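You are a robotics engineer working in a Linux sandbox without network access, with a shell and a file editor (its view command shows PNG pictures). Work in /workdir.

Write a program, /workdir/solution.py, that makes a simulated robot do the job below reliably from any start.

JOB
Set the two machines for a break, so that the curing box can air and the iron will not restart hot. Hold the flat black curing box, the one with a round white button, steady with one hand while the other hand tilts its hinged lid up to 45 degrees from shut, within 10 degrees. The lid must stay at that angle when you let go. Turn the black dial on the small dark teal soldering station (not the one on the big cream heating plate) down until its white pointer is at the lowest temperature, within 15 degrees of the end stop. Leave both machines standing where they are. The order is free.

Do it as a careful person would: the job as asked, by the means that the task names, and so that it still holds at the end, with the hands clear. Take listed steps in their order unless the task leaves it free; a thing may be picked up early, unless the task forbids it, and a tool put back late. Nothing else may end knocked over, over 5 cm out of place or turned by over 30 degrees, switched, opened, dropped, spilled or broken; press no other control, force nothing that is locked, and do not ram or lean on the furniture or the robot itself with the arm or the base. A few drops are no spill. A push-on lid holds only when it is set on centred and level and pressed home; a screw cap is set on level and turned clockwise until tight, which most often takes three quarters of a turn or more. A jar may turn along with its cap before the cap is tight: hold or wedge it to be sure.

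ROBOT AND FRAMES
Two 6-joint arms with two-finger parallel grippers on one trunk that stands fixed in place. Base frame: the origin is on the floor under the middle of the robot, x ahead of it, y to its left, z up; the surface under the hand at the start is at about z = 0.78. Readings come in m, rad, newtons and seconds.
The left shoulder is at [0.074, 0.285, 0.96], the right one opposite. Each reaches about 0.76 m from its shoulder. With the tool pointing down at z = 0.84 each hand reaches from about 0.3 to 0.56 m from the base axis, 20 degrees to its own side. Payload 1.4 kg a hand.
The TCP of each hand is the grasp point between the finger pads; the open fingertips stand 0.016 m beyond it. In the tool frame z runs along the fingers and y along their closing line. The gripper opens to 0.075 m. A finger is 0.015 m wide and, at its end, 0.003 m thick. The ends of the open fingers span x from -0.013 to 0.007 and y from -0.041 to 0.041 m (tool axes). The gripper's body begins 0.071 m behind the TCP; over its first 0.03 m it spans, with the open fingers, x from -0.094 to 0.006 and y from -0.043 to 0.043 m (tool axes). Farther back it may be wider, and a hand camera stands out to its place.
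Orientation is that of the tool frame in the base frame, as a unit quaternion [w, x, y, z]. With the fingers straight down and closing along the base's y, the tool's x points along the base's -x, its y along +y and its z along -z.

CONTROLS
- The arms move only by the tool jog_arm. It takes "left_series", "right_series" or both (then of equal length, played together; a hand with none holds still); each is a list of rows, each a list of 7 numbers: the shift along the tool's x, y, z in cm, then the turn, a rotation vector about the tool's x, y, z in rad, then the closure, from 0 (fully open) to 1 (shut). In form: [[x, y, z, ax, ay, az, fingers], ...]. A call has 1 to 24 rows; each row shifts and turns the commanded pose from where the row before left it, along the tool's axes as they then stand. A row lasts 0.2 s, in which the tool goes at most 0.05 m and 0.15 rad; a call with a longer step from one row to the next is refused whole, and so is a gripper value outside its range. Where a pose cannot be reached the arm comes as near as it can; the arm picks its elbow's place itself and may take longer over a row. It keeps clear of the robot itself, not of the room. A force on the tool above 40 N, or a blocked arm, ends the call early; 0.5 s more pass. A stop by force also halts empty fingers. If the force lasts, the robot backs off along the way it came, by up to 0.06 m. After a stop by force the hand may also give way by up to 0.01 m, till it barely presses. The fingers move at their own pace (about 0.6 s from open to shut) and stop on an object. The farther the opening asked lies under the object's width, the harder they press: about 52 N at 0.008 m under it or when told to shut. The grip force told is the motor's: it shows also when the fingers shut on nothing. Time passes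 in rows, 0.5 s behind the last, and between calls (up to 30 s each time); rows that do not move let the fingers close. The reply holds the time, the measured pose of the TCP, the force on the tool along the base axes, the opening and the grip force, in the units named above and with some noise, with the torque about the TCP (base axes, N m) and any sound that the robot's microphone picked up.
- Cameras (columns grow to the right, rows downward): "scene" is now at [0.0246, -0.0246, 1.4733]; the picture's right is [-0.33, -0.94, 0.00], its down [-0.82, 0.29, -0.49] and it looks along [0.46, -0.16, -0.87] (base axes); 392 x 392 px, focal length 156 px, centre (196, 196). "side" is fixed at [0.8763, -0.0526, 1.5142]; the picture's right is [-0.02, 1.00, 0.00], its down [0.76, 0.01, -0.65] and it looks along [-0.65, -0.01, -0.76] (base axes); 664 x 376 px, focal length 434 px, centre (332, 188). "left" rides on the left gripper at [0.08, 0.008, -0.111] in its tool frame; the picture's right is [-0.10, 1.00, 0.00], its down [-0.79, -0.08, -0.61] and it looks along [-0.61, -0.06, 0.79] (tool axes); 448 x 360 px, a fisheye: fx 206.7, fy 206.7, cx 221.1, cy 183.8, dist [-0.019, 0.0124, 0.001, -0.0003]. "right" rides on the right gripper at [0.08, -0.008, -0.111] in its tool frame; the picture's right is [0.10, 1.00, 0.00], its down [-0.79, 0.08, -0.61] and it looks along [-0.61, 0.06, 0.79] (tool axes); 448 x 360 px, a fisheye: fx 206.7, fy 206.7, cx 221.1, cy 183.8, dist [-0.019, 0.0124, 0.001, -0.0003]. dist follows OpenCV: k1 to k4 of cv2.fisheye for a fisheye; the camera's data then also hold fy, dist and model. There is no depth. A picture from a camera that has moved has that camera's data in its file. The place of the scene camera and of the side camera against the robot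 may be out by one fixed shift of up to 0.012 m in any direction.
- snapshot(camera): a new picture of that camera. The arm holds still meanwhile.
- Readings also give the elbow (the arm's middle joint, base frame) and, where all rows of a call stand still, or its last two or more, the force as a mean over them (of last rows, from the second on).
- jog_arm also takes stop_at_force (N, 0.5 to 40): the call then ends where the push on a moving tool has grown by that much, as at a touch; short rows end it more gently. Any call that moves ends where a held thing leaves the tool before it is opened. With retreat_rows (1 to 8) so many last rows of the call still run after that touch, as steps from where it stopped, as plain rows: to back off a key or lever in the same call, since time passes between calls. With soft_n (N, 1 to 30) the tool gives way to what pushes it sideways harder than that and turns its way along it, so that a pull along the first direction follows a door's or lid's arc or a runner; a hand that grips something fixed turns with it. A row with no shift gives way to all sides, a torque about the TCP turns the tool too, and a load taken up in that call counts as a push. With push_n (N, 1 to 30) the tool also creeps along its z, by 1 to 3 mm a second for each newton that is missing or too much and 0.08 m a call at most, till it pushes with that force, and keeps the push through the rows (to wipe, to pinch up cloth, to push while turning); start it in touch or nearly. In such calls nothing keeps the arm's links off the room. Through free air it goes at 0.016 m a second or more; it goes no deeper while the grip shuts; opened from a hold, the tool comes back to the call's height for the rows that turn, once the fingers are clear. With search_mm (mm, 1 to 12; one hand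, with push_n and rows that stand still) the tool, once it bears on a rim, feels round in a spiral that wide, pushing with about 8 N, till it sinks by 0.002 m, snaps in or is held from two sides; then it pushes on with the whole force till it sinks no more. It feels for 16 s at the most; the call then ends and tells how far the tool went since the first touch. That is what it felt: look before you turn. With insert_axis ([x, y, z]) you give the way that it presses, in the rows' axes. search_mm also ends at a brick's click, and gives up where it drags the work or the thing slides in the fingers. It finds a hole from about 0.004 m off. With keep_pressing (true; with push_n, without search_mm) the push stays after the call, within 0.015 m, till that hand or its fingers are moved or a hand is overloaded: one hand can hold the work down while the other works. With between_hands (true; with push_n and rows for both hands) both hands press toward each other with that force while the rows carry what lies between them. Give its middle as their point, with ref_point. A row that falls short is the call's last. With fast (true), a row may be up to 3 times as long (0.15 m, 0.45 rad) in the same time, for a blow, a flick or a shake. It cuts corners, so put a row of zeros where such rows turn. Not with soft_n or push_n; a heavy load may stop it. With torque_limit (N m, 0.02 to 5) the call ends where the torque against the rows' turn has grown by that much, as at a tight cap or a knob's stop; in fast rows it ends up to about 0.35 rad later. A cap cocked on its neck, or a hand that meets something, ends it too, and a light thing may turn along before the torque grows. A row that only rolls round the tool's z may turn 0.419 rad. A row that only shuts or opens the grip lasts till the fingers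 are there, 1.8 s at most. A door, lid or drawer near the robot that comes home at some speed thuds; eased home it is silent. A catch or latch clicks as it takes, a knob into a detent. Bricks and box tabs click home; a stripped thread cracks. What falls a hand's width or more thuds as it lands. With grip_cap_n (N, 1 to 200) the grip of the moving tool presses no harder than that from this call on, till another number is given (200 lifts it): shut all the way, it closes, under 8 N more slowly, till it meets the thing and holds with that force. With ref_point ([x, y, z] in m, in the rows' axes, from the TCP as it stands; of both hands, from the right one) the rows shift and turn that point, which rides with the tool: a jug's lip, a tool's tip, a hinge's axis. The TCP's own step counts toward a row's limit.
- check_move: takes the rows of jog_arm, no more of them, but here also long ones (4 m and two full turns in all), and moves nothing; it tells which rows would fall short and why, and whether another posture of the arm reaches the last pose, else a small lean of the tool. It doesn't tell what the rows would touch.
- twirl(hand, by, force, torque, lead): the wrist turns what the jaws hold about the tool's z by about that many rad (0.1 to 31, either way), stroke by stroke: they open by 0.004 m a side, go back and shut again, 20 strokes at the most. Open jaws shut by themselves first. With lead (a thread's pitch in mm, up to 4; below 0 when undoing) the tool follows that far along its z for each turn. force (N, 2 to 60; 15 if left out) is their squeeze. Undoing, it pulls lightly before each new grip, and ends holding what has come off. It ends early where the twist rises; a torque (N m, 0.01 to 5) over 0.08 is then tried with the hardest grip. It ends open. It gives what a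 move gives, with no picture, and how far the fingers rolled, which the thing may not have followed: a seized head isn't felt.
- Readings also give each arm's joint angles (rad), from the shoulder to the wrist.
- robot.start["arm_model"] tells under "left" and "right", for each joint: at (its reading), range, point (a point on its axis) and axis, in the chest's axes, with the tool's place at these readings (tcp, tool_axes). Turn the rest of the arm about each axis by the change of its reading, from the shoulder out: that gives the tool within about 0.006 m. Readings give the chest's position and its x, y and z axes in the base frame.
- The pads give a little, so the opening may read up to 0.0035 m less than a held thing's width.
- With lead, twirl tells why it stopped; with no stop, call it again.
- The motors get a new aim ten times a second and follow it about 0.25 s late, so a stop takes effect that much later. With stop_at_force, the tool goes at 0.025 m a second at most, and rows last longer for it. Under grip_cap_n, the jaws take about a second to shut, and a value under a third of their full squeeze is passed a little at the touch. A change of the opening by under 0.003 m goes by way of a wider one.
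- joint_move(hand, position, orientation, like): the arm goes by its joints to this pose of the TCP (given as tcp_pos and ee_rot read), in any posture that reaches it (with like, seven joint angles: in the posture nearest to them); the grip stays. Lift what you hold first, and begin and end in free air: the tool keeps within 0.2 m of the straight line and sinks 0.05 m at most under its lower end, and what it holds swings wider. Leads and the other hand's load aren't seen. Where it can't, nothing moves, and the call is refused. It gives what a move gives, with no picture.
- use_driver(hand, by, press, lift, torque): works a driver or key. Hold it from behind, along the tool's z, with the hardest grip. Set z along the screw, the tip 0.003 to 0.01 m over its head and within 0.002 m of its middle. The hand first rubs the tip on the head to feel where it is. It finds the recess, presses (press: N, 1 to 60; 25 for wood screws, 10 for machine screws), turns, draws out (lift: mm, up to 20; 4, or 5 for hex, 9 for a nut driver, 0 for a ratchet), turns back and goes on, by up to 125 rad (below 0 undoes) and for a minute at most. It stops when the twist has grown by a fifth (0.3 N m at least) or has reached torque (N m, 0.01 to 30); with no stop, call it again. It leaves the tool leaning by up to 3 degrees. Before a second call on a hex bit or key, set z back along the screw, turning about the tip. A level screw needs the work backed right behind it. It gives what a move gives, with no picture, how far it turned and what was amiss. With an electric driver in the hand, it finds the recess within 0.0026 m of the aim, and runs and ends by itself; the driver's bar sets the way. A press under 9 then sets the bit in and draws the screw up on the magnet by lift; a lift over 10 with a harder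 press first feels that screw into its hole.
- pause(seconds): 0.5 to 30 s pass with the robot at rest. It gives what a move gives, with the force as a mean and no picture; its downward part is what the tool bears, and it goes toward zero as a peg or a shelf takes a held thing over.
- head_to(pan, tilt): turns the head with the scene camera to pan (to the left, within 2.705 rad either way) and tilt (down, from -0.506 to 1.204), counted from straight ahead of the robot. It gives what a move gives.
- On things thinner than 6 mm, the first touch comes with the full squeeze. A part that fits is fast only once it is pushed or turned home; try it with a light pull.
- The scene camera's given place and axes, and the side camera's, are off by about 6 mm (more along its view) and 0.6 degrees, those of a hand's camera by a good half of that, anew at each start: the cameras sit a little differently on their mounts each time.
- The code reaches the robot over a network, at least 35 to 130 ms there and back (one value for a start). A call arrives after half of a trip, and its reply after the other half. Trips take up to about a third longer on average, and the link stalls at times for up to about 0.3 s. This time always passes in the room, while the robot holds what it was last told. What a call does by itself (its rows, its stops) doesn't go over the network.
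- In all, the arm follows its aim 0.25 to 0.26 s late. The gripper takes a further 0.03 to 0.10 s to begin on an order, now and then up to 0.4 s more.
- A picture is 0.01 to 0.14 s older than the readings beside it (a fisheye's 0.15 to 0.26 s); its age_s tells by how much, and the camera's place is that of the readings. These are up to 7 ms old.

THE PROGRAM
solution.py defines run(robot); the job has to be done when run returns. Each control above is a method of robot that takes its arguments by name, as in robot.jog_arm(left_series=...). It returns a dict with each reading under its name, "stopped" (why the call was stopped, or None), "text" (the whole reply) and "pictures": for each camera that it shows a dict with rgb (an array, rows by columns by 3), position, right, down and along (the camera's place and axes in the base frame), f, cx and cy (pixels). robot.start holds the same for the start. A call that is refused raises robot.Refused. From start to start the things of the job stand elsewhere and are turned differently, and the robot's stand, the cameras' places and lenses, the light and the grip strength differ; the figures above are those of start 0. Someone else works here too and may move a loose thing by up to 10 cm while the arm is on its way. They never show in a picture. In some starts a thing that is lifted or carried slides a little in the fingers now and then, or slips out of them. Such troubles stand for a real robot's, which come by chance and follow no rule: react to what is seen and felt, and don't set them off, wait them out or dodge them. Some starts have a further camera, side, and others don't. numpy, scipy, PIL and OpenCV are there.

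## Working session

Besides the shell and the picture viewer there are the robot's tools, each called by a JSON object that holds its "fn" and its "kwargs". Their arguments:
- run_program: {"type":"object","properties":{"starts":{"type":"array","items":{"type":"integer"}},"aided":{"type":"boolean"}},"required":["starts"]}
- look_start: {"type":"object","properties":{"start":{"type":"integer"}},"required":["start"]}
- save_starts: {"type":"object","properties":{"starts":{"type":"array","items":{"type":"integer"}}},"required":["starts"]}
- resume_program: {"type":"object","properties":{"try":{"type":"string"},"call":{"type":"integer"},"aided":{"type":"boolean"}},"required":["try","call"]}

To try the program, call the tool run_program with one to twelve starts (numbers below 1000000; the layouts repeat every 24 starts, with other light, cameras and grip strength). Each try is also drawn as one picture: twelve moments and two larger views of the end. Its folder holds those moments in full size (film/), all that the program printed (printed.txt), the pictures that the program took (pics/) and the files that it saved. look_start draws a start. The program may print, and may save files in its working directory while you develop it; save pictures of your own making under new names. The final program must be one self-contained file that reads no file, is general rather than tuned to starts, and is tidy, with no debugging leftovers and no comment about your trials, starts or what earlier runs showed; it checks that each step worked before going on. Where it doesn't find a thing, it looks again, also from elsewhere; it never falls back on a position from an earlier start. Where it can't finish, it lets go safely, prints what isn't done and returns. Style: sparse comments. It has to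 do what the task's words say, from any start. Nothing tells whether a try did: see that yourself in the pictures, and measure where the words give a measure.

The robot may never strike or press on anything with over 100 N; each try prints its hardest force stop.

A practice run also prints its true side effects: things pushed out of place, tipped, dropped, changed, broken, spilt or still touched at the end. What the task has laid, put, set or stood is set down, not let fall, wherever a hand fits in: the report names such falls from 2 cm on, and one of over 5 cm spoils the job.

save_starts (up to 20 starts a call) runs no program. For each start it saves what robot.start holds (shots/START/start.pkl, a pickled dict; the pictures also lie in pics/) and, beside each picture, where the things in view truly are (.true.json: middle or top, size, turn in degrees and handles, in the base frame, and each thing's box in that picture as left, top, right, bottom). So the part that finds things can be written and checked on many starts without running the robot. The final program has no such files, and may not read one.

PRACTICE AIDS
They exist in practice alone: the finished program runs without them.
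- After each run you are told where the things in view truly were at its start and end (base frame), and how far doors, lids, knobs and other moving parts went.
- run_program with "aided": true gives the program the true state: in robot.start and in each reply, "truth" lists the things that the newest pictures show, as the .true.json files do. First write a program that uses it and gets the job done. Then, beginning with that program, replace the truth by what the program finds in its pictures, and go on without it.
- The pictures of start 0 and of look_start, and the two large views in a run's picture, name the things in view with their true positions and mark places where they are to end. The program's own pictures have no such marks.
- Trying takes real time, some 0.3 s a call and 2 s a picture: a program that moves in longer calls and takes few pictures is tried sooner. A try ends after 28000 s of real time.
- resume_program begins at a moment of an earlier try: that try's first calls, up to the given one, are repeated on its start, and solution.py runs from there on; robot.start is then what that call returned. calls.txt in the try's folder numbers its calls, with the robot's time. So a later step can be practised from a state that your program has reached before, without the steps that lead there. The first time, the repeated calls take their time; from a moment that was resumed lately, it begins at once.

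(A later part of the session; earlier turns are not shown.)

View /workdir/dev/out/a.png

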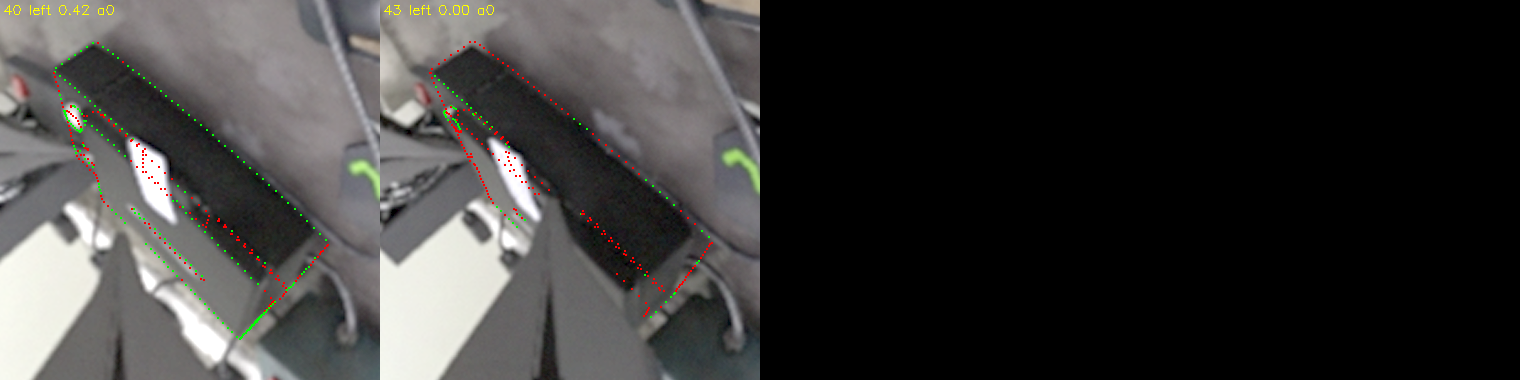

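```bash
cd /workdir && wc -l src/*.py && cat src/a_geom.py src/b_vision.py
```

```text
  198 src/a_geom.py
  427 src/b_vision.py
  239 src/c_rig.py
  216 src/d_plan.py
  168 src/e_job.py
 1248 total
"""Turn the soldering station's dial down, then hold the curing box and tilt its lid to 45 degrees.

The machines are found by fitting small solid models to the hand cameras' pictures. Every
approach is steered by such fits, because the arms' own readings are too far off.
"""
from collections import namedtuple
from copy import copy
from itertools import product

import cv2
import numpy as np
from scipy.spatial.distance import cdist
from scipy.spatial.transform import Rotation

SIDE = {"left": 1, "right": -1}
OTHER = {"left": "right", "right": "left"}
X, Y, Z = np.eye(3)
DEG = np.pi / 180
BENCH_Z = 0.78
FULL_OPEN = 0.075


class Setback(Exception):
    """A step did not work out and may be tried anew."""


def rot(v):
    return Rotation.from_rotvec(v).as_matrix()


def rotvec(R):
    return Rotation.from_matrix(R).as_rotvec()


def norm(v):
    return np.linalg.norm(v, axis=-1)


def unit(v):
    return v / np.maximum(norm(v), 1e-12)[..., None]


def wrap(a):
    return (a + np.pi) % (2 * np.pi) - np.pi


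def lattice(step, nx, ny, nz):
    return step * np.mgrid[-nx:nx + 1, -ny:ny + 1, -nz:nz + 1].reshape(3, -1).T


class Pose(namedtuple("Pose", "p R")):
    def __matmul__(self, other):
        return Pose(self.out(other.p), self.R @ other.R)

    def out(self, points):
        return points @ self.R.T + self.p

    def into(self, points):
        return (points - self.p) @ self.R

    def inverse(self):
        return Pose(-self.p @ self.R, self.R.T)

    def shifted(self, by):
        return Pose(self.p + by, self.R)

    @property
    def yaw(self):
        return np.arctan2(self.R[1, 0], self.R[0, 0])


NO_CHANGE = Pose(np.zeros(3), np.eye(3))


def aim(heading, lean, roll=0.0):
    """Tool axes with the fingers leaning from straight down toward the heading."""
    return Rotation.from_euler("ZYZ", np.stack([heading, np.pi - lean, roll], -1)).as_matrix()


def line(a, b, step=0.02, turn=0.1):
    w = rotvec(a.R.T @ b.R)
    n = max(1, int(np.ceil(max(norm(b.p - a.p) / step, norm(w) / turn))))
    return [Pose(a.p + (b.p - a.p) * f, a.R @ rot(w * f)) for f in np.arange(1, n + 1) / n]


# ---------------------------------------------------------------- the arms' build

SHOULDER_OUT, UPPER_ARM, FOREARM, WRIST_LINK = 0.02, 0.264, 0.2522, 0.074
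FOREARM_KINK = 0.2402
WRIST = np.array([-0.044, 0, -0.1663])
JOINT_LOW = np.array([-2.5, -1.53, 0.2, -1.53, -1.53, -2.05])
JOINT_HIGH = np.array([2.5, 2.05, 2.8, 1.53, 1.53, 2.05])
JOINT_STIFFNESS = np.array([80, 80, 80, 10, 10, 10])
JOINT_LAG = np.array([3.3, 10.5, 6.5, 5.5, 5, 3.5]) / 1000
TIP = 0.014 * Z

# Balls (x, y, z, radius in mm, tool axes) that fill a shut finger and the rest of the hand.
FINGER_BALLS = np.array([
    (-1, 1, 9, 6), (-3, 2, -2, 8), (-1, 3, -16, 8), (-14, 3, -16, 8), (-3, 7, -34, 10),
    (-24, 5, -34, 10), (-5, 11, -57, 14), (-35, 11, -57, 14), (-70, 11, -64, 13)]) / 1000
HAND_BALLS = np.array(
    [(x, y, -83, 16) for x in (-9, -79) for y in (-30, 0, 30)]
    + [(-44, 0, z, 33) for z in (-105, -140, -175)]
    + [(-83, 0, -115, 16), (20, 0, -122, 11), (50, 0, -122, 12), (86, 0, -119, 22)]) / 1000


def arm_base(hand):
    return np.array([0.06, 0.3 * SIDE[hand], 0.96])


def bearing(hand, point):
    d = point - arm_base(hand)
    return np.arctan2(d[1], d[0])


def stack(poses):
    return np.vstack([pose.p for pose in poses]), np.vstack([pose.R.reshape(-1, 3, 3) for pose in poses])


def joints(hand, poses):
    """Joint angles for each tool pose, and the room left to the nearest limit (0.1 per cm of reach)."""
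    p, R = stack(poses)
    w = p + R @ WRIST - arm_base(hand)
    yaw = np.arctan2(w[:, 1], w[:, 0])
    M = rot(-np.outer(yaw, Z)) @ R
    swivel = np.arcsin(np.clip(M[:, 1, 2], -1, 1))
    pitch = np.arctan2(-M[:, 2, 2], M[:, 0, 2])
    roll = np.arctan2(M[:, 1, 0], M[:, 1, 1])
    out = np.hypot(w[:, 0], w[:, 1]) - SHOULDER_OUT - WRIST_LINK * np.cos(pitch)
    up = w[:, 2] + WRIST_LINK * np.sin(pitch)
    span = np.hypot(out, up)
    bend = np.arccos(np.clip((span**2 - UPPER_ARM**2 - FOREARM**2) / (2 * UPPER_ARM * FOREARM), -1, 1))
    lift = np.arctan2(out, up) - np.arctan2(FOREARM * np.sin(bend), UPPER_ARM + FOREARM * np.cos(bend))
    q = np.c_[yaw, lift, bend, pitch - lift - bend - FOREARM_KINK + np.pi / 2, swivel, roll]
    room = np.c_[q - JOINT_LOW, JOINT_HIGH - q]
    room[:, 2] = 10 * (UPPER_ARM + FOREARM - 0.003 - span)
    return q, room.min(1)


def tool_pose(hand, q):
    yaw, lift, bend, flex, swivel, roll = np.clip(q, JOINT_LOW, JOINT_HIGH)
    link = rot(Y * (lift + bend + flex + FOREARM_KINK - np.pi / 2))
    w = SHOULDER_OUT * X + UPPER_ARM * rot(Y * lift) @ Z + FOREARM * rot(Y * (lift + bend)) @ Z
    R = rot(Z * yaw) @ link @ rot(Z * swivel) @ rot(X * roll) @ rot(Y * np.pi / 2)
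    return Pose(arm_base(hand) + rot(Z * yaw) @ (w + WRIST_LINK * link @ X) - R @ WRIST, R)


def within_reach(hand, pose):
    """The pose, turned about the fingertips as little as the arm's limits demand."""
    turns = lattice(0.03, 4, 4, 4)
    R = rot(turns[norm(turns).argsort()]) @ pose.R
    p = pose.out(TIP) - R @ TIP
    k = np.minimum(joints(hand, [Pose(p, R)])[1], 0.03).argmax()
    return Pose(p[k], R[k])


def raised(hand, pose, by, back=0.0):
    """The pose lifted, and drawn toward the shoulder by `back` or as far as the arm's limits demand."""
    inward = -rot(Z * bearing(hand, pose.p)) @ X
    options = [Pose(pose.p + by * Z + (back + more) * inward, rot(lean * np.cross(Z, inward)) @ pose.R)
               for lean in (0, 0.15, 0.3, 0.5) for more in np.linspace(0, by, 5)]
    room = joints(hand, options)[1]
    return options[np.minimum(room, 0.04).argmax()] if by else pose


def pressing(hand, pose, force):
    """The command under which the soft joints push with a force while the tool stays at the pose."""
    q = joints(hand, [pose])[0][0]
    levers = np.array([tool_pose(hand, q + d).out(TIP) - pose.out(TIP) for d in 1e-4 * np.eye(6)]) / 1e-4
    return tool_pose(hand, q + levers @ force / JOINT_STIFFNESS)


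def arm_balls(hand, poses, width):
    """Centres (pose, ball, xyz) and radii of balls filling hand and forearm, fingertips first."""
    p, R = stack(poses)
    q, _ = joints(hand, poses)
    finger = FINGER_BALLS + [0, width / 2, 0, 0]
    balls = np.vstack([np.stack([finger, finger * [1, -1, 1, 1]], 1).reshape(-1, 4), HAND_BALLS])
    ahead = np.c_[np.cos(q[:, 0]), np.sin(q[:, 0]), 0 * q[:, 0]]

    def slope(angle):
        return ahead * np.sin(angle)[:, None] + np.outer(np.cos(angle), Z)

    tilt = q[:, 1:4].sum(1) + FOREARM_KINK
    wrist, link, back = p + R @ WRIST, slope(tilt), slope(tilt - np.pi / 2)
    knuckle = wrist - WRIST_LINK * link
    arm = [wrist + 0.052 * back, wrist + 0.045 * back - 0.04 * link]
    arm += [knuckle - d * slope(q[:, 1] + q[:, 2]) for d in (0, 0.06, 0.12, 0.18, 0.25)]
    centres = np.concatenate([p[:, None] + balls[:, :3] @ R.transpose(0, 2, 1), np.stack(arm, 1)], 1)
    return centres, np.r_[balls[:, 3], 0.04, 0.035, 0.05, 0.04, 0.04, 0.04, 0.05]


def arms_gap(a, b):
    """Least gap between two sets of balls, over all their poses."""
    radii = [np.tile(r, len(c)) for c, r in (a, b)]
    return (cdist(a[0].reshape(-1, 3), b[0].reshape(-1, 3)) - radii[0][:, None] - radii[1]).min()


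# ---------------------------------------------------------------- models of the machines

def tone(rgb):
    return np.log(np.asarray(rgb, np.float32) + 12)


class Solid:
    """An upright block, disc or hollow between two corners (mm); with no side colour, a print."""

    def __init__(self, lo, hi, top, side=None, disc=False, moving=False, hollow=False):
        self.lo, self.hi = np.array(lo) / 1000, np.array(hi) / 1000
        self.mid, self.half = (self.lo + self.hi) / 2, (self.hi - self.lo) / 2
        self.top, self.side = tone(top), tone(side or top)
        self.flat, self.disc, self.moving, self.hollow = side is None, disc, moving, hollow

    def outline(self):
        """Points along the edges, each with its edge's direction."""
        levels = (1,) if self.flat else (1, -1)
        if self.disc:
            turns = np.linspace(0, 2 * np.pi, 24 if self.half[0] > 0.006 else 10, endpoint=False)
            found = [((np.cos(a), np.sin(a), z), (-np.sin(a), np.cos(a), 0)) for a in turns for z in levels]
        else:
            found = []
            for k in range(2 if self.flat else 3):
                n = max(1, round(self.half[k] / 0.002))
                for f, a, b in product((2 * np.arange(n) + 1) / n - 1, (1, -1), levels):
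                    found.append((np.insert([float(a), b], k, f), np.eye(3)[k]))
        found = np.array(found)
        return self.mid + found[:, 0] * self.half, found[:, 1]

    def hit(self, origin, rays):
        """How far each ray goes till it meets this solid and till it ends, and the colour there."""
        rays = np.where(np.abs(rays) < 1e-9, 1e-9, rays)
        a, b = (self.lo - origin) / rays, (self.hi - origin) / rays
        near, leave = np.minimum(a, b), np.maximum(a, b).min(1)
        wall = near[:, :2].max(1)
        if self.disc:
            c, run = (origin - self.mid)[:2], (rays[:, :2]**2).sum(1)
            along = rays[:, :2] @ c
            square = along**2 - run * (c @ c - self.half[0]**2)
            root = np.sqrt(np.maximum(square, 0))
            wall = np.where(square > 0, (-along - root) / run, np.inf)
            leave = np.minimum(leave, (root - along) / run)
        depth = np.maximum(wall, near[:, 2])
        depth = np.where((depth < leave) & (depth > 0), depth, np.inf)
        on_top = a[:, 2] <= leave if self.hollow else near[:, 2] > wall
        return depth, leave if self.hollow else depth, np.where(on_top[:, None], self.top, self.side)

    def distance(self, points):
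        d = np.abs(points - self.mid) - self.half
        if self.disc:
            d = np.stack([norm((points - self.mid)[..., :2]) - self.half[0], d[..., 2]], -1)
        return norm(np.maximum(d, 0)) + np.minimum(d.max(-1), 0)


class Model:
    """A machine in its own frame: x to the right of its front, y to its back, z up.

    The origin lies `height` over the bench. Moving solids turn about `axis` through `pivot`.
    The second solid is the `mark`, a white or red spot from which a search begins, and
    `plain` is the least share of the faces that shows no pattern.
    """

    def __init__(self, name, height, mark, plain, solids, pivot=(0, 0, 0), axis=Z):
        self.name, self.z, self.mark, self.solids = name, BENCH_Z + height / 1000, mark, solids
        self.plain, self.pivot, self.axis = plain, np.array(pivot) / 1000, axis
        points, tangents = zip(*(s.outline() for s in solids))
        self.points, self.tangents = np.vstack(points), np.vstack(tangents)
        self.part = np.repeat(np.arange(len(solids)), [len(p) for p in points])
        self.moving = np.array([s.moving for s in solids])[self.part]

    def joint(self, angle):
        R = rot(self.axis * angle)
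        return Pose(self.pivot - R @ self.pivot, R)

    def shape(self, angle, slide=0.0):
        points = self.points + slide * self.tangents
        return np.where(self.moving[:, None], self.joint(angle).out(points), points)

    def cast(self, origin, rays, angle):
        joint = self.joint(angle)
        depth, colour = np.full(len(rays), np.inf), np.tile(tone(BENCH), (len(rays), 1))
        for s in self.solids:
            meet, end, shade = s.hit(joint.into(origin), rays @ joint.R) if s.moving else s.hit(origin, rays)
            first = meet < depth + 1e-6
            depth[first], colour[first] = end[first], shade[first]
        return depth, colour

    def edges(self, view, pose, angle):
        """The outline points that should show, their normals in the picture and their colour steps."""
        points, eye = self.shape(angle), pose.into(view.pos)
        uv = view.project(pose.out(points))
        normal = across(unit(view.project(pose.out(self.shape(angle, 1e-4))) - uv))
        depth, colour = self.cast(eye, view.rays(np.vstack([uv + normal / 2, uv - normal / 2])) @ pose.R, angle)
        step = np.subtract(*np.split(colour, 2))
        free = np.minimum(np.maximum(*np.split(depth, 2)), sample(view.free, uv))
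        keep = np.flatnonzero((free > norm(points - eye) - 0.003) & (norm(step) > 0.15))
        return keep, normal[keep], step[keep]


BENCH, PRINT = (46, 43, 42), (110, 110, 110)
BLACK = (31, 31, 31), (8, 8, 8)
WHITE = (220, 220, 220), (80, 80, 80)
GREY = (45, 45, 47), (16, 16, 17)
RED = (185, 75, 75), (75, 15, 15)
TEAL, TEAL_PRINT = ((70, 85, 85), (28, 36, 37)), (150, 160, 160)

BOX = Model("curing box", 33, "white", 0.55, [
    Solid((-79, -45.6, -29), (79, 45.6, 0), *BLACK),
    Solid((55.8, -25.7, 0), (70.4, -11.1, 4.5), *WHITE, disc=True),
    Solid((-79.5, -46, 1.5), (43, 45.6, 9), *BLACK, moving=True),
    Solid((-37, -60.5, 4), (2.5, -46, 7.7), *BLACK, moving=True),
    Solid((-44.5, 7.5, 9), (12, 12.6, 9.1), PRINT, moving=True),
    Solid((50, 31.3, 0), (75.5, 36.3, 0.1), PRINT),
    Solid((60.2, 9.7, 0), (65.2, 14.7, 1), (80, 65, 120), disc=True),
    Solid((-76.4, -43.4, -28), (41.3, 43, 0), (75, 75, 75), (4, 4, 4), hollow=True),
], pivot=(0, 46.5, 4), axis=-X)
BODY, BUTTON, LID, TAB = BOX.solids[:4]

# The origin is the dial's foot; at angle 0 the pointer is at the lowest temperature.
STATION = Model("soldering station", 48, "red", 0.55, [
    Solid((-36.5, -36.3, -44), (72, 47, 0), *TEAL),
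    Solid((46.3, -17.8, 0), (59.9, 1.2, 4.7), *RED),
    Solid((-11, -11, 11), (11, 11, 16.8), (45, 45, 45), (20, 20, 20), disc=True),
    Solid((-5.2, -5.2, 0), (5.2, 5.2, 11), *BLACK, disc=True),
    Solid((-23.5, -12.2, 0), (-13.3, -7.3, 0.1), TEAL_PRINT),
    Solid((14.4, -12.2, 0), (25.3, -7.3, 0.1), TEAL_PRINT),
    Solid((-4.8, 18, 0), (6.8, 23.5, 0.1), TEAL_PRINT),
    Solid((-16, 35.8, 0), (23.8, 41.2, 0.1), TEAL_PRINT),
    Solid((37.7, 30.3, 0), (70, 35.3, 0.1), TEAL_PRINT),
], axis=-Z)
DIAL = STATION.solids[2]
POINTER_Z, LOWEST_MARK = 0.0178, 210 * DEG

FAN = Model("fume fan", 11, "red", 0.25, [
    Solid((-60, -42.5, -11), (60, 42.5, 0), *GREY),
    Solid((29, -33, 0), (42.5, -11, 7), *RED),
    Solid((-55, 3, 0), (55, 38.5, 113), *GREY),
])


class Thing(namedtuple("Thing", "model pose angle support")):
    def gaps(self, balls, solids=None):
        """Distance of each ball from this machine."""
        local = self.pose.into(balls[0])
        turned = self.model.joint(self.angle).into(local)
        return np.min([s.distance(turned if s.moving else local)
                       for s in solids or self.model.solids if not (s.flat or s.hollow)], 0) - balls[1]


# ---------------------------------------------------------------- seeing

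# A hand camera's place, and the outline of an open finger as that camera sees it (tool axes).
CAMERA = np.array([0.08, 0, -0.111])
FINGER_OUTLINE = np.array([
    (-32, 37.5, -27), (-15, 37.5, -5), (-1, 37.5, 12.5), (7, 37.5, 13), (7, 39.5, 13), (7, 44, -13), (7, 61, -52),
    (7, 61.5, -61)]) / 1000


def across(direction):
    return direction[..., ::-1] * [1, -1]


def sample(image, uv):
    grid = uv.reshape(len(uv), -1, 2).astype(np.float32)
    return cv2.remap(image, grid, None, cv2.INTER_LINEAR).reshape(uv.shape[:-1] + image.shape[2:])


class View:
    """A fisheye picture from a hand; `free` tells for each pixel how far nothing known is in the way."""

    def __init__(self, picture, fix=NO_CHANGE):
        self.pos = fix.out(np.array(picture["position"], float))
        self.axes = np.array([picture[k] for k in ("right", "down", "along")], float) @ fix.R.T
        self.f, self.dist = picture["f"], picture["dist"]
        self.centre = np.array([picture["cx"], picture["cy"]]) - 0.5
        self.image = tone(cv2.GaussianBlur(np.asarray(picture["rgb"], np.float32), (0, 0), 0.6))
        self.free = np.zeros(self.image.shape[:2], np.float32)
        cv2.circle(self.free, np.int32(self.centre), int(1.04 * self.f), 1, -1)
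        self.free[:3] = self.free[-3:] = 0

    def bend(self, angle):
        return angle * np.polyval([*self.dist[::-1], 1], angle**2)

    def project(self, points):
        q = (points - self.pos) @ self.axes.T
        r = np.maximum(np.hypot(q[..., 0], q[..., 1]), 1e-9)
        angle = np.minimum(np.arctan2(r, q[..., 2]), 1.9)
        return self.centre + q[..., :2] * (self.f * self.bend(angle) / r)[..., None]

    def rays(self, uv):
        d, angles = (uv - self.centre) / self.f, np.linspace(0, 1.9, 200)
        angle = np.interp(norm(d), self.bend(angles), angles)[..., None]
        return np.concatenate([unit(d) * np.sin(angle), np.cos(angle)], -1) @ self.axes

    def hide_own_hand(self, tool, width):
        finger = np.vstack([FINGER_OUTLINE, (-0.09, 0.062, -0.07), (-0.09, 0.037, -0.06)])
        finger = finger - Y * (FULL_OPEN - width) / 2
        body = np.array(list(product((-0.094, 0.007), (-0.05, 0, 0.05), (-0.064, -0.14))))
        for hull in finger, finger * [1, -1, 1], body:
            outline = cv2.convexHull(np.int32(self.project(tool.out(hull))))
            cv2.fillConvexPoly(self.free, outline, 0)
            cv2.polylines(self.free, [outline], True, 0, 5)

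    def hide_balls(self, balls):
        for centre, radius in zip(balls[0][0], balls[1]):
            far, shadow = norm(centre - self.pos), np.ones_like(self.free)
            cv2.circle(shadow, np.int32(self.project(centre)), int(self.f * np.arcsin(min(1, radius / far))), far, -1)
            self.free = np.minimum(self.free, shadow)

    def past(self, things):
        """This view, less what the given machines hide."""
        view, (high, wide) = copy(self), self.free.shape
        rays = self.rays(np.mgrid[1:wide:3, 1:high:3].T)
        for model, pose, angle, _ in things:
            depth, _ = model.cast(pose.into(self.pos), rays.reshape(-1, 3) @ pose.R, angle)
            depth = cv2.erode(np.minimum(depth, 1).astype(np.float32).reshape(rays.shape[:2]), None)
            view.free = np.minimum(view.free, cv2.resize(depth, (wide, high)))
        return view


def step_gauge(step):
    """Weights that turn a measured colour step into about 1 where it is clear and as expected."""
    return unit(step) / (0.08 + 0.25 * norm(step))[:, None]


def nearest_edges(view, uv, normal, step, reach):
    """Offset along each normal to the best matching edge in the picture, and how clear that is."""
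    s = np.arange(-reach - 1.5, reach + 1.6, 0.5)
    path = uv[:, None] + s[:, None] * normal[:, None]
    profile = sum(sample(view.image, path + k * across(normal)[:, None]) for k in (-1, 0, 1)) / 3
    rise = np.einsum("nsc,nc->ns", profile[:, 4:] - profile[:, :-4], step_gauge(step))
    s, before, here, after = s[3:-3], rise[:, :-2], rise[:, 1:-1], rise[:, 2:]
    peak = (here >= before) & (here > after) & (here > 0.2)
    merit = peak * np.minimum(here, 1.3) * np.exp(-0.8 * (s / reach)**2)
    best = np.arange(len(uv)), merit.argmax(1)
    before, here, after = before[best], here[best], after[best]
    fine = np.clip(0.25 * (after - before) / np.maximum(2 * here - before - after, 1e-6), -0.25, 0.25)
    return s[best[1]] + fine, peak[best] * np.minimum(here, 1)


def plainness(view, model, pose, angle, outline):
    """The share of the model's faces on which the picture shows no pattern."""
    (left, top), (right, bottom) = outline.min(0), outline.max(0)
    uv = np.mgrid[left:right:20j, top:bottom:20j].T.reshape(-1, 1, 2) + list(product((-2, 2), repeat=2))
    depth, colour = model.cast(pose.into(view.pos), view.rays(uv.reshape(-1, 2)) @ pose.R, angle)
    on_face = (depth.reshape(-1, 4) < sample(view.free, uv)).all(1) & (np.ptp(colour[:, 0].reshape(-1, 4), 1) == 0)
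    return np.sum(on_face & (np.ptp(sample(view.image, uv), 1).mean(1) < 0.25)) / max(1, on_face.sum())


def fit(view, model, pose, angle, play=1e-4, reaches=(5, 4, 3, 2, 2)):
    """Draw the model's outline onto the picture's edges; `play` is the doubt in its joint's angle."""
    far = norm(pose.p - view.pos)
    stiffness = 1 / np.array([0.05, 0.05, 1, 0.1, 0.1, 0.008 + 0.04 * far, play])**2
    first_angle = angle
    for reach in reaches:
        keep, normal, step = model.edges(view, pose, angle)
        if len(keep) < 50:
            return Thing(model, pose, angle, 0.0)
        local = model.shape(angle)[keep]
        points = pose.out(local)
        uv = view.project(points)
        offset, clear = nearest_edges(view, uv, normal, step, reach)
        slide = np.stack([((view.project(points + 1e-5 * d) - uv) * normal).sum(1) / 1e-5 for d in (X, Y, Z)], 1)
        swing = np.cross(model.axis, local - model.pivot) @ pose.R.T * model.moving[keep, None]
        J = np.c_[np.cross(points - pose.p, slide), slide, (slide * swing).sum(1)]
        pull = np.r_[np.cross(pose.R[:, 2], Z), 0, 0, model.z - pose.p[2], first_angle - angle]
        x = np.zeros(7)
        for scale in reach * np.array([1, 0.6, 0.4, 0.3]):
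            weight = 0.3 * clear / (1 + ((offset - J @ x) / scale)**2)**2 / max(1, scale)**2
            x = np.linalg.solve(J.T * weight @ J + np.diag(stiffness), J.T * weight @ offset + stiffness * pull)
        pose, angle = Pose(pose.p + x[3:6], rot(x[:3]) @ pose.R), angle + x[6]
    agreed = clear * np.exp(-((offset - J @ x) / 1.2)**2)
    share = np.bincount(model.part[keep])[model.part[keep]]**-0.5 * np.minimum(norm(step), 1.2)
    unlikely = max(0, (stiffness * pull**2)[:6].sum() - 8) / 100
    patterned = 0.5 * max(0, model.plain - plainness(view, model, pose, angle, uv))
    return Thing(model, pose, angle, np.average(agreed, weights=share) - unlikely - patterned)


def search(view, model, guesses, play=1e-4, tries=5):
    """Best fit from guesses (pose, angle, shifts), which are first ranked by a blurred edge score."""
    soft, ranked = cv2.GaussianBlur(view.image, (0, 0), 1.2), []
    for pose, angle, shifts in guesses:
        keep, normal, step = model.edges(view, pose, angle)
        if len(keep) < 50:
            continue
        uv = view.project(pose.out(model.shape(angle)[keep]) + shifts[:, None])
        rise = sample(soft, uv + 2.5 * normal) - sample(soft, uv - 2.5 * normal)
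        score = (np.clip((rise * step_gauge(step)).sum(-1), -0.5, 1) * (sample(view.free, uv) > 0)).mean(1)
        for _ in range(1 + 2 * (len(shifts) > 100)):
            k = score.argmax()
            ranked.append((score[k], pose.shifted(shifts[k]), angle))
            score[norm(shifts - shifts[k]) < 0.008] = -1
    ranked.sort(key=lambda r: -r[0])
    fits = [fit(view, model, pose, angle, play) for _, pose, angle in ranked[:tries]]
    if not fits:
        return None
    best = max(fits, key=lambda f: f.support)
    fits += [fit(view, model, best.pose, best.angle, play, reaches) for reaches in ((12, 8, 5, 3, 2, 2), (3, 2, 2))]
    return max(fits, key=lambda f: f.support)


def track(view, thing, play=1e-4):
    """Fit a machine near where it is expected."""
    step = 0.022 * max(0.15, norm(thing.pose.p - view.pos))
    shifts = lattice(step, 5, 5, 2) * [1, 1, 1.6] @ np.linalg.svd([thing.pose.p - view.pos])[2][::-1]
    angles = [thing.angle] if play < 0.01 else np.unique(np.maximum(0, thing.angle + np.arange(-play, play, 0.09)))
    guesses = [(Pose(thing.pose.p, rot(Z * turn) @ thing.pose.R), angle, shifts)
               for turn in ((-0.06, 0, 0.06) if len(angles) == 1 else (0,)) for angle in angles]
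    fits = [search(view, thing.model, guesses, play), fit(view, thing.model, thing.pose, thing.angle, play)]
    return max(filter(None, fits), key=lambda f: f.support)


def marks(view, model):
    """Places of the spots in the picture that look most like the model's mark."""
    spot, image = model.solids[1], view.image
    if model.mark == "red":
        signal, levels = image[..., 0] - image[..., 1:].mean(2), (0.3, 0.5, 0.7)
    else:
        signal, levels = image.min(2), tone([70, 110, 160])
    found = []
    for level in levels:
        count, labels, stats, centres = cv2.connectedComponentsWithStats(np.uint8((signal > level) & (view.free > 0)))
        for k in range(1, count):
            left, top, wide, high, area = stats[k]
            ray = view.rays(centres[k])
            if area < 4 or ray[2] > -0.25:
                continue
            far = (model.z + spot.hi[2] - view.pos[2]) / ray[2]
            size = 2 * np.sqrt(spot.half[0] * spot.half[1]) * view.f / far
            if not (0.3 < area / (size**2 * (0.2 - 0.7 * ray[2])) < 3 and max(wide, high) < 2.4 * size):
                continue
            pad = int(0.4 * size) + 2
            window = np.s_[max(0, top - pad):top + high + pad, max(0, left - pad):left + wide + pad]
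            inside = labels[window] == k
            rim = np.percentile(signal[window][~inside], 60)
            found.append((signal[window][inside].max() - rim, view.pos + far * ray))
    places = []
    for contrast, place in sorted(found, key=lambda f: -f[0]):
        if contrast > 0.35 and all(norm(place - p) > 0.012 for p in places):
            places.append(place)
    return places[:6]


def detect(view, model, angle=0.0):
    """Fit a machine wherever it is in the picture."""
    fits = []
    for place in marks(view, model):
        shifts = np.outer(np.linspace(-0.16, 0.16, 9), place - view.pos)
        turns = rot(np.outer(np.arange(0, 360, 6) * DEG, Z))
        guesses = [(Pose(place - R @ model.solids[1].mid, R), angle, shifts) for R in turns]
        fits.append(search(view, model, guesses, tries=3))
    return max(filter(None, fits), key=lambda f: f.support, default=None)


def levelled(view, thing, anchor):
    """The machine set level on the bench, taking the anchor's misfit in height as the camera's pitch."""
    sight = anchor.pose.p - view.pos
    drop = view.pos[2] - (anchor.model.z + anchor.pose.p[2]) / 2
    run = norm(sight[:2])
    stretch = np.sqrt(max(sight @ sight - drop**2, 0)) / run if run > drop / 2 else 1
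    place = np.r_[thing.pose.p[:2] + (stretch - 1) * sight[:2], thing.model.z]
    return thing._replace(pose=Pose(place, rot(Z * thing.pose.yaw)))


def read_lid(view, box):
    """The box fitted anew, with no assumption about its lid."""
    fits = [fit(view, BOX, box.pose, angle, 0.1, (3, 2, 2)) for angle in np.arange(0, 1.6, 0.06)]
    return max(fits, key=lambda f: f.support)


def read_dial(view, station):
    """Angle of the white pointer above the lowest temperature, or None if it doesn't show."""
    face = lattice(0.0003, 35, 35, 0)
    face = face[norm(face) < 0.0105]
    uv = view.project(station.pose.out(face + Z * POINTER_Z))
    light = np.exp(sample(view.image.mean(2), uv))
    light = light / np.median(light) - 1
    peak = (light * (norm(face) < 0.008)).argmax()
    if np.mean(sample(view.free, uv) > 0) < 0.9 or light[peak] < 0.5:
        return None
    weight = np.maximum(light - 0.35 * light[peak], 0) * (unit(face) @ unit(face[peak]) > 0.7)
    middle = np.average(face, 0, weight)
    length = np.linalg.eigh(np.cov(face.T, aweights=weight))[1][:, 2]
    agreement = length @ unit(middle)
    if abs(agreement) < 0.9:
        return None
    pointer = unit(middle) + 2 * np.sign(agreement) * length
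    return (LOWEST_MARK - np.arctan2(pointer[1], pointer[0]) + 1) % (2 * np.pi) - 1


def finger_edges(view, tool, width, mount=NO_CHANGE):
    """Points on the fingers' outline (tool axes), their places in the picture and their normals there."""
    outline = (FINGER_OUTLINE if width > 0.02 else FINGER_OUTLINE[3:]) - Y * (FULL_OPEN - width) / 2
    pairs = [(a + (b - a) * f, b - a) for side in (outline, outline * [1, -1, 1])
             for a, b in zip(side, side[1:]) for f in np.linspace(0.1, 0.9, 5)]
    points, tangents = np.array(pairs).transpose(1, 0, 2)
    uv, onward = (view.project(tool.out(mount.into(p))) for p in (points, points + 0.01 * tangents))
    return points, uv, across(unit(onward - uv))


def camera_mount(shots):
    """How a hand's camera is displaced (tool axes), from its fingers in (view, tool, width) shots."""
    def mount(x):
        return Pose(x[:3] + CAMERA - rot(x[3:]) @ CAMERA, rot(x[3:]))

    shifts = lattice(0.0013, 9, 7, 10)
    score = -200 * norm(shifts)**2
    for view, tool, width in shots:
        points, _, normal = finger_edges(view, tool, width)
        uv = view.project(tool.out(points - shifts[:, None]))
        score += np.tanh(norm(sample(view.image, uv + 1.5 * normal) - sample(view.image, uv - 1.5 * normal))).mean(1)
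    x, doubt = np.r_[shifts[score.argmax()], 0, 0, 0], np.repeat([0.005, 0.008], 3)
    for reach in 4, 3, 2, 2:
        rows, misses = [np.diag(1 / doubt)], [-x / doubt]
        for view, *hand in shots:
            _, uv, normal = finger_edges(view, *hand, mount(x))
            step = sample(view.image, uv + reach * normal) - sample(view.image, uv - reach * normal)
            offset, clear = nearest_edges(view, uv, normal, step, reach)
            weight = clear * np.minimum(norm(step), 1) / (1 + (2 * offset / reach)**2)
            slopes = [((finger_edges(view, *hand, mount(x + d))[1] - uv) * normal).sum(1) for d in 1e-5 * np.eye(6)]
            rows.append((weight * slopes).T / 1e-5)
            misses.append(weight * offset)
        x += np.linalg.lstsq(np.vstack(rows), np.hstack(misses), rcond=None)[0]
    return mount(x)
```

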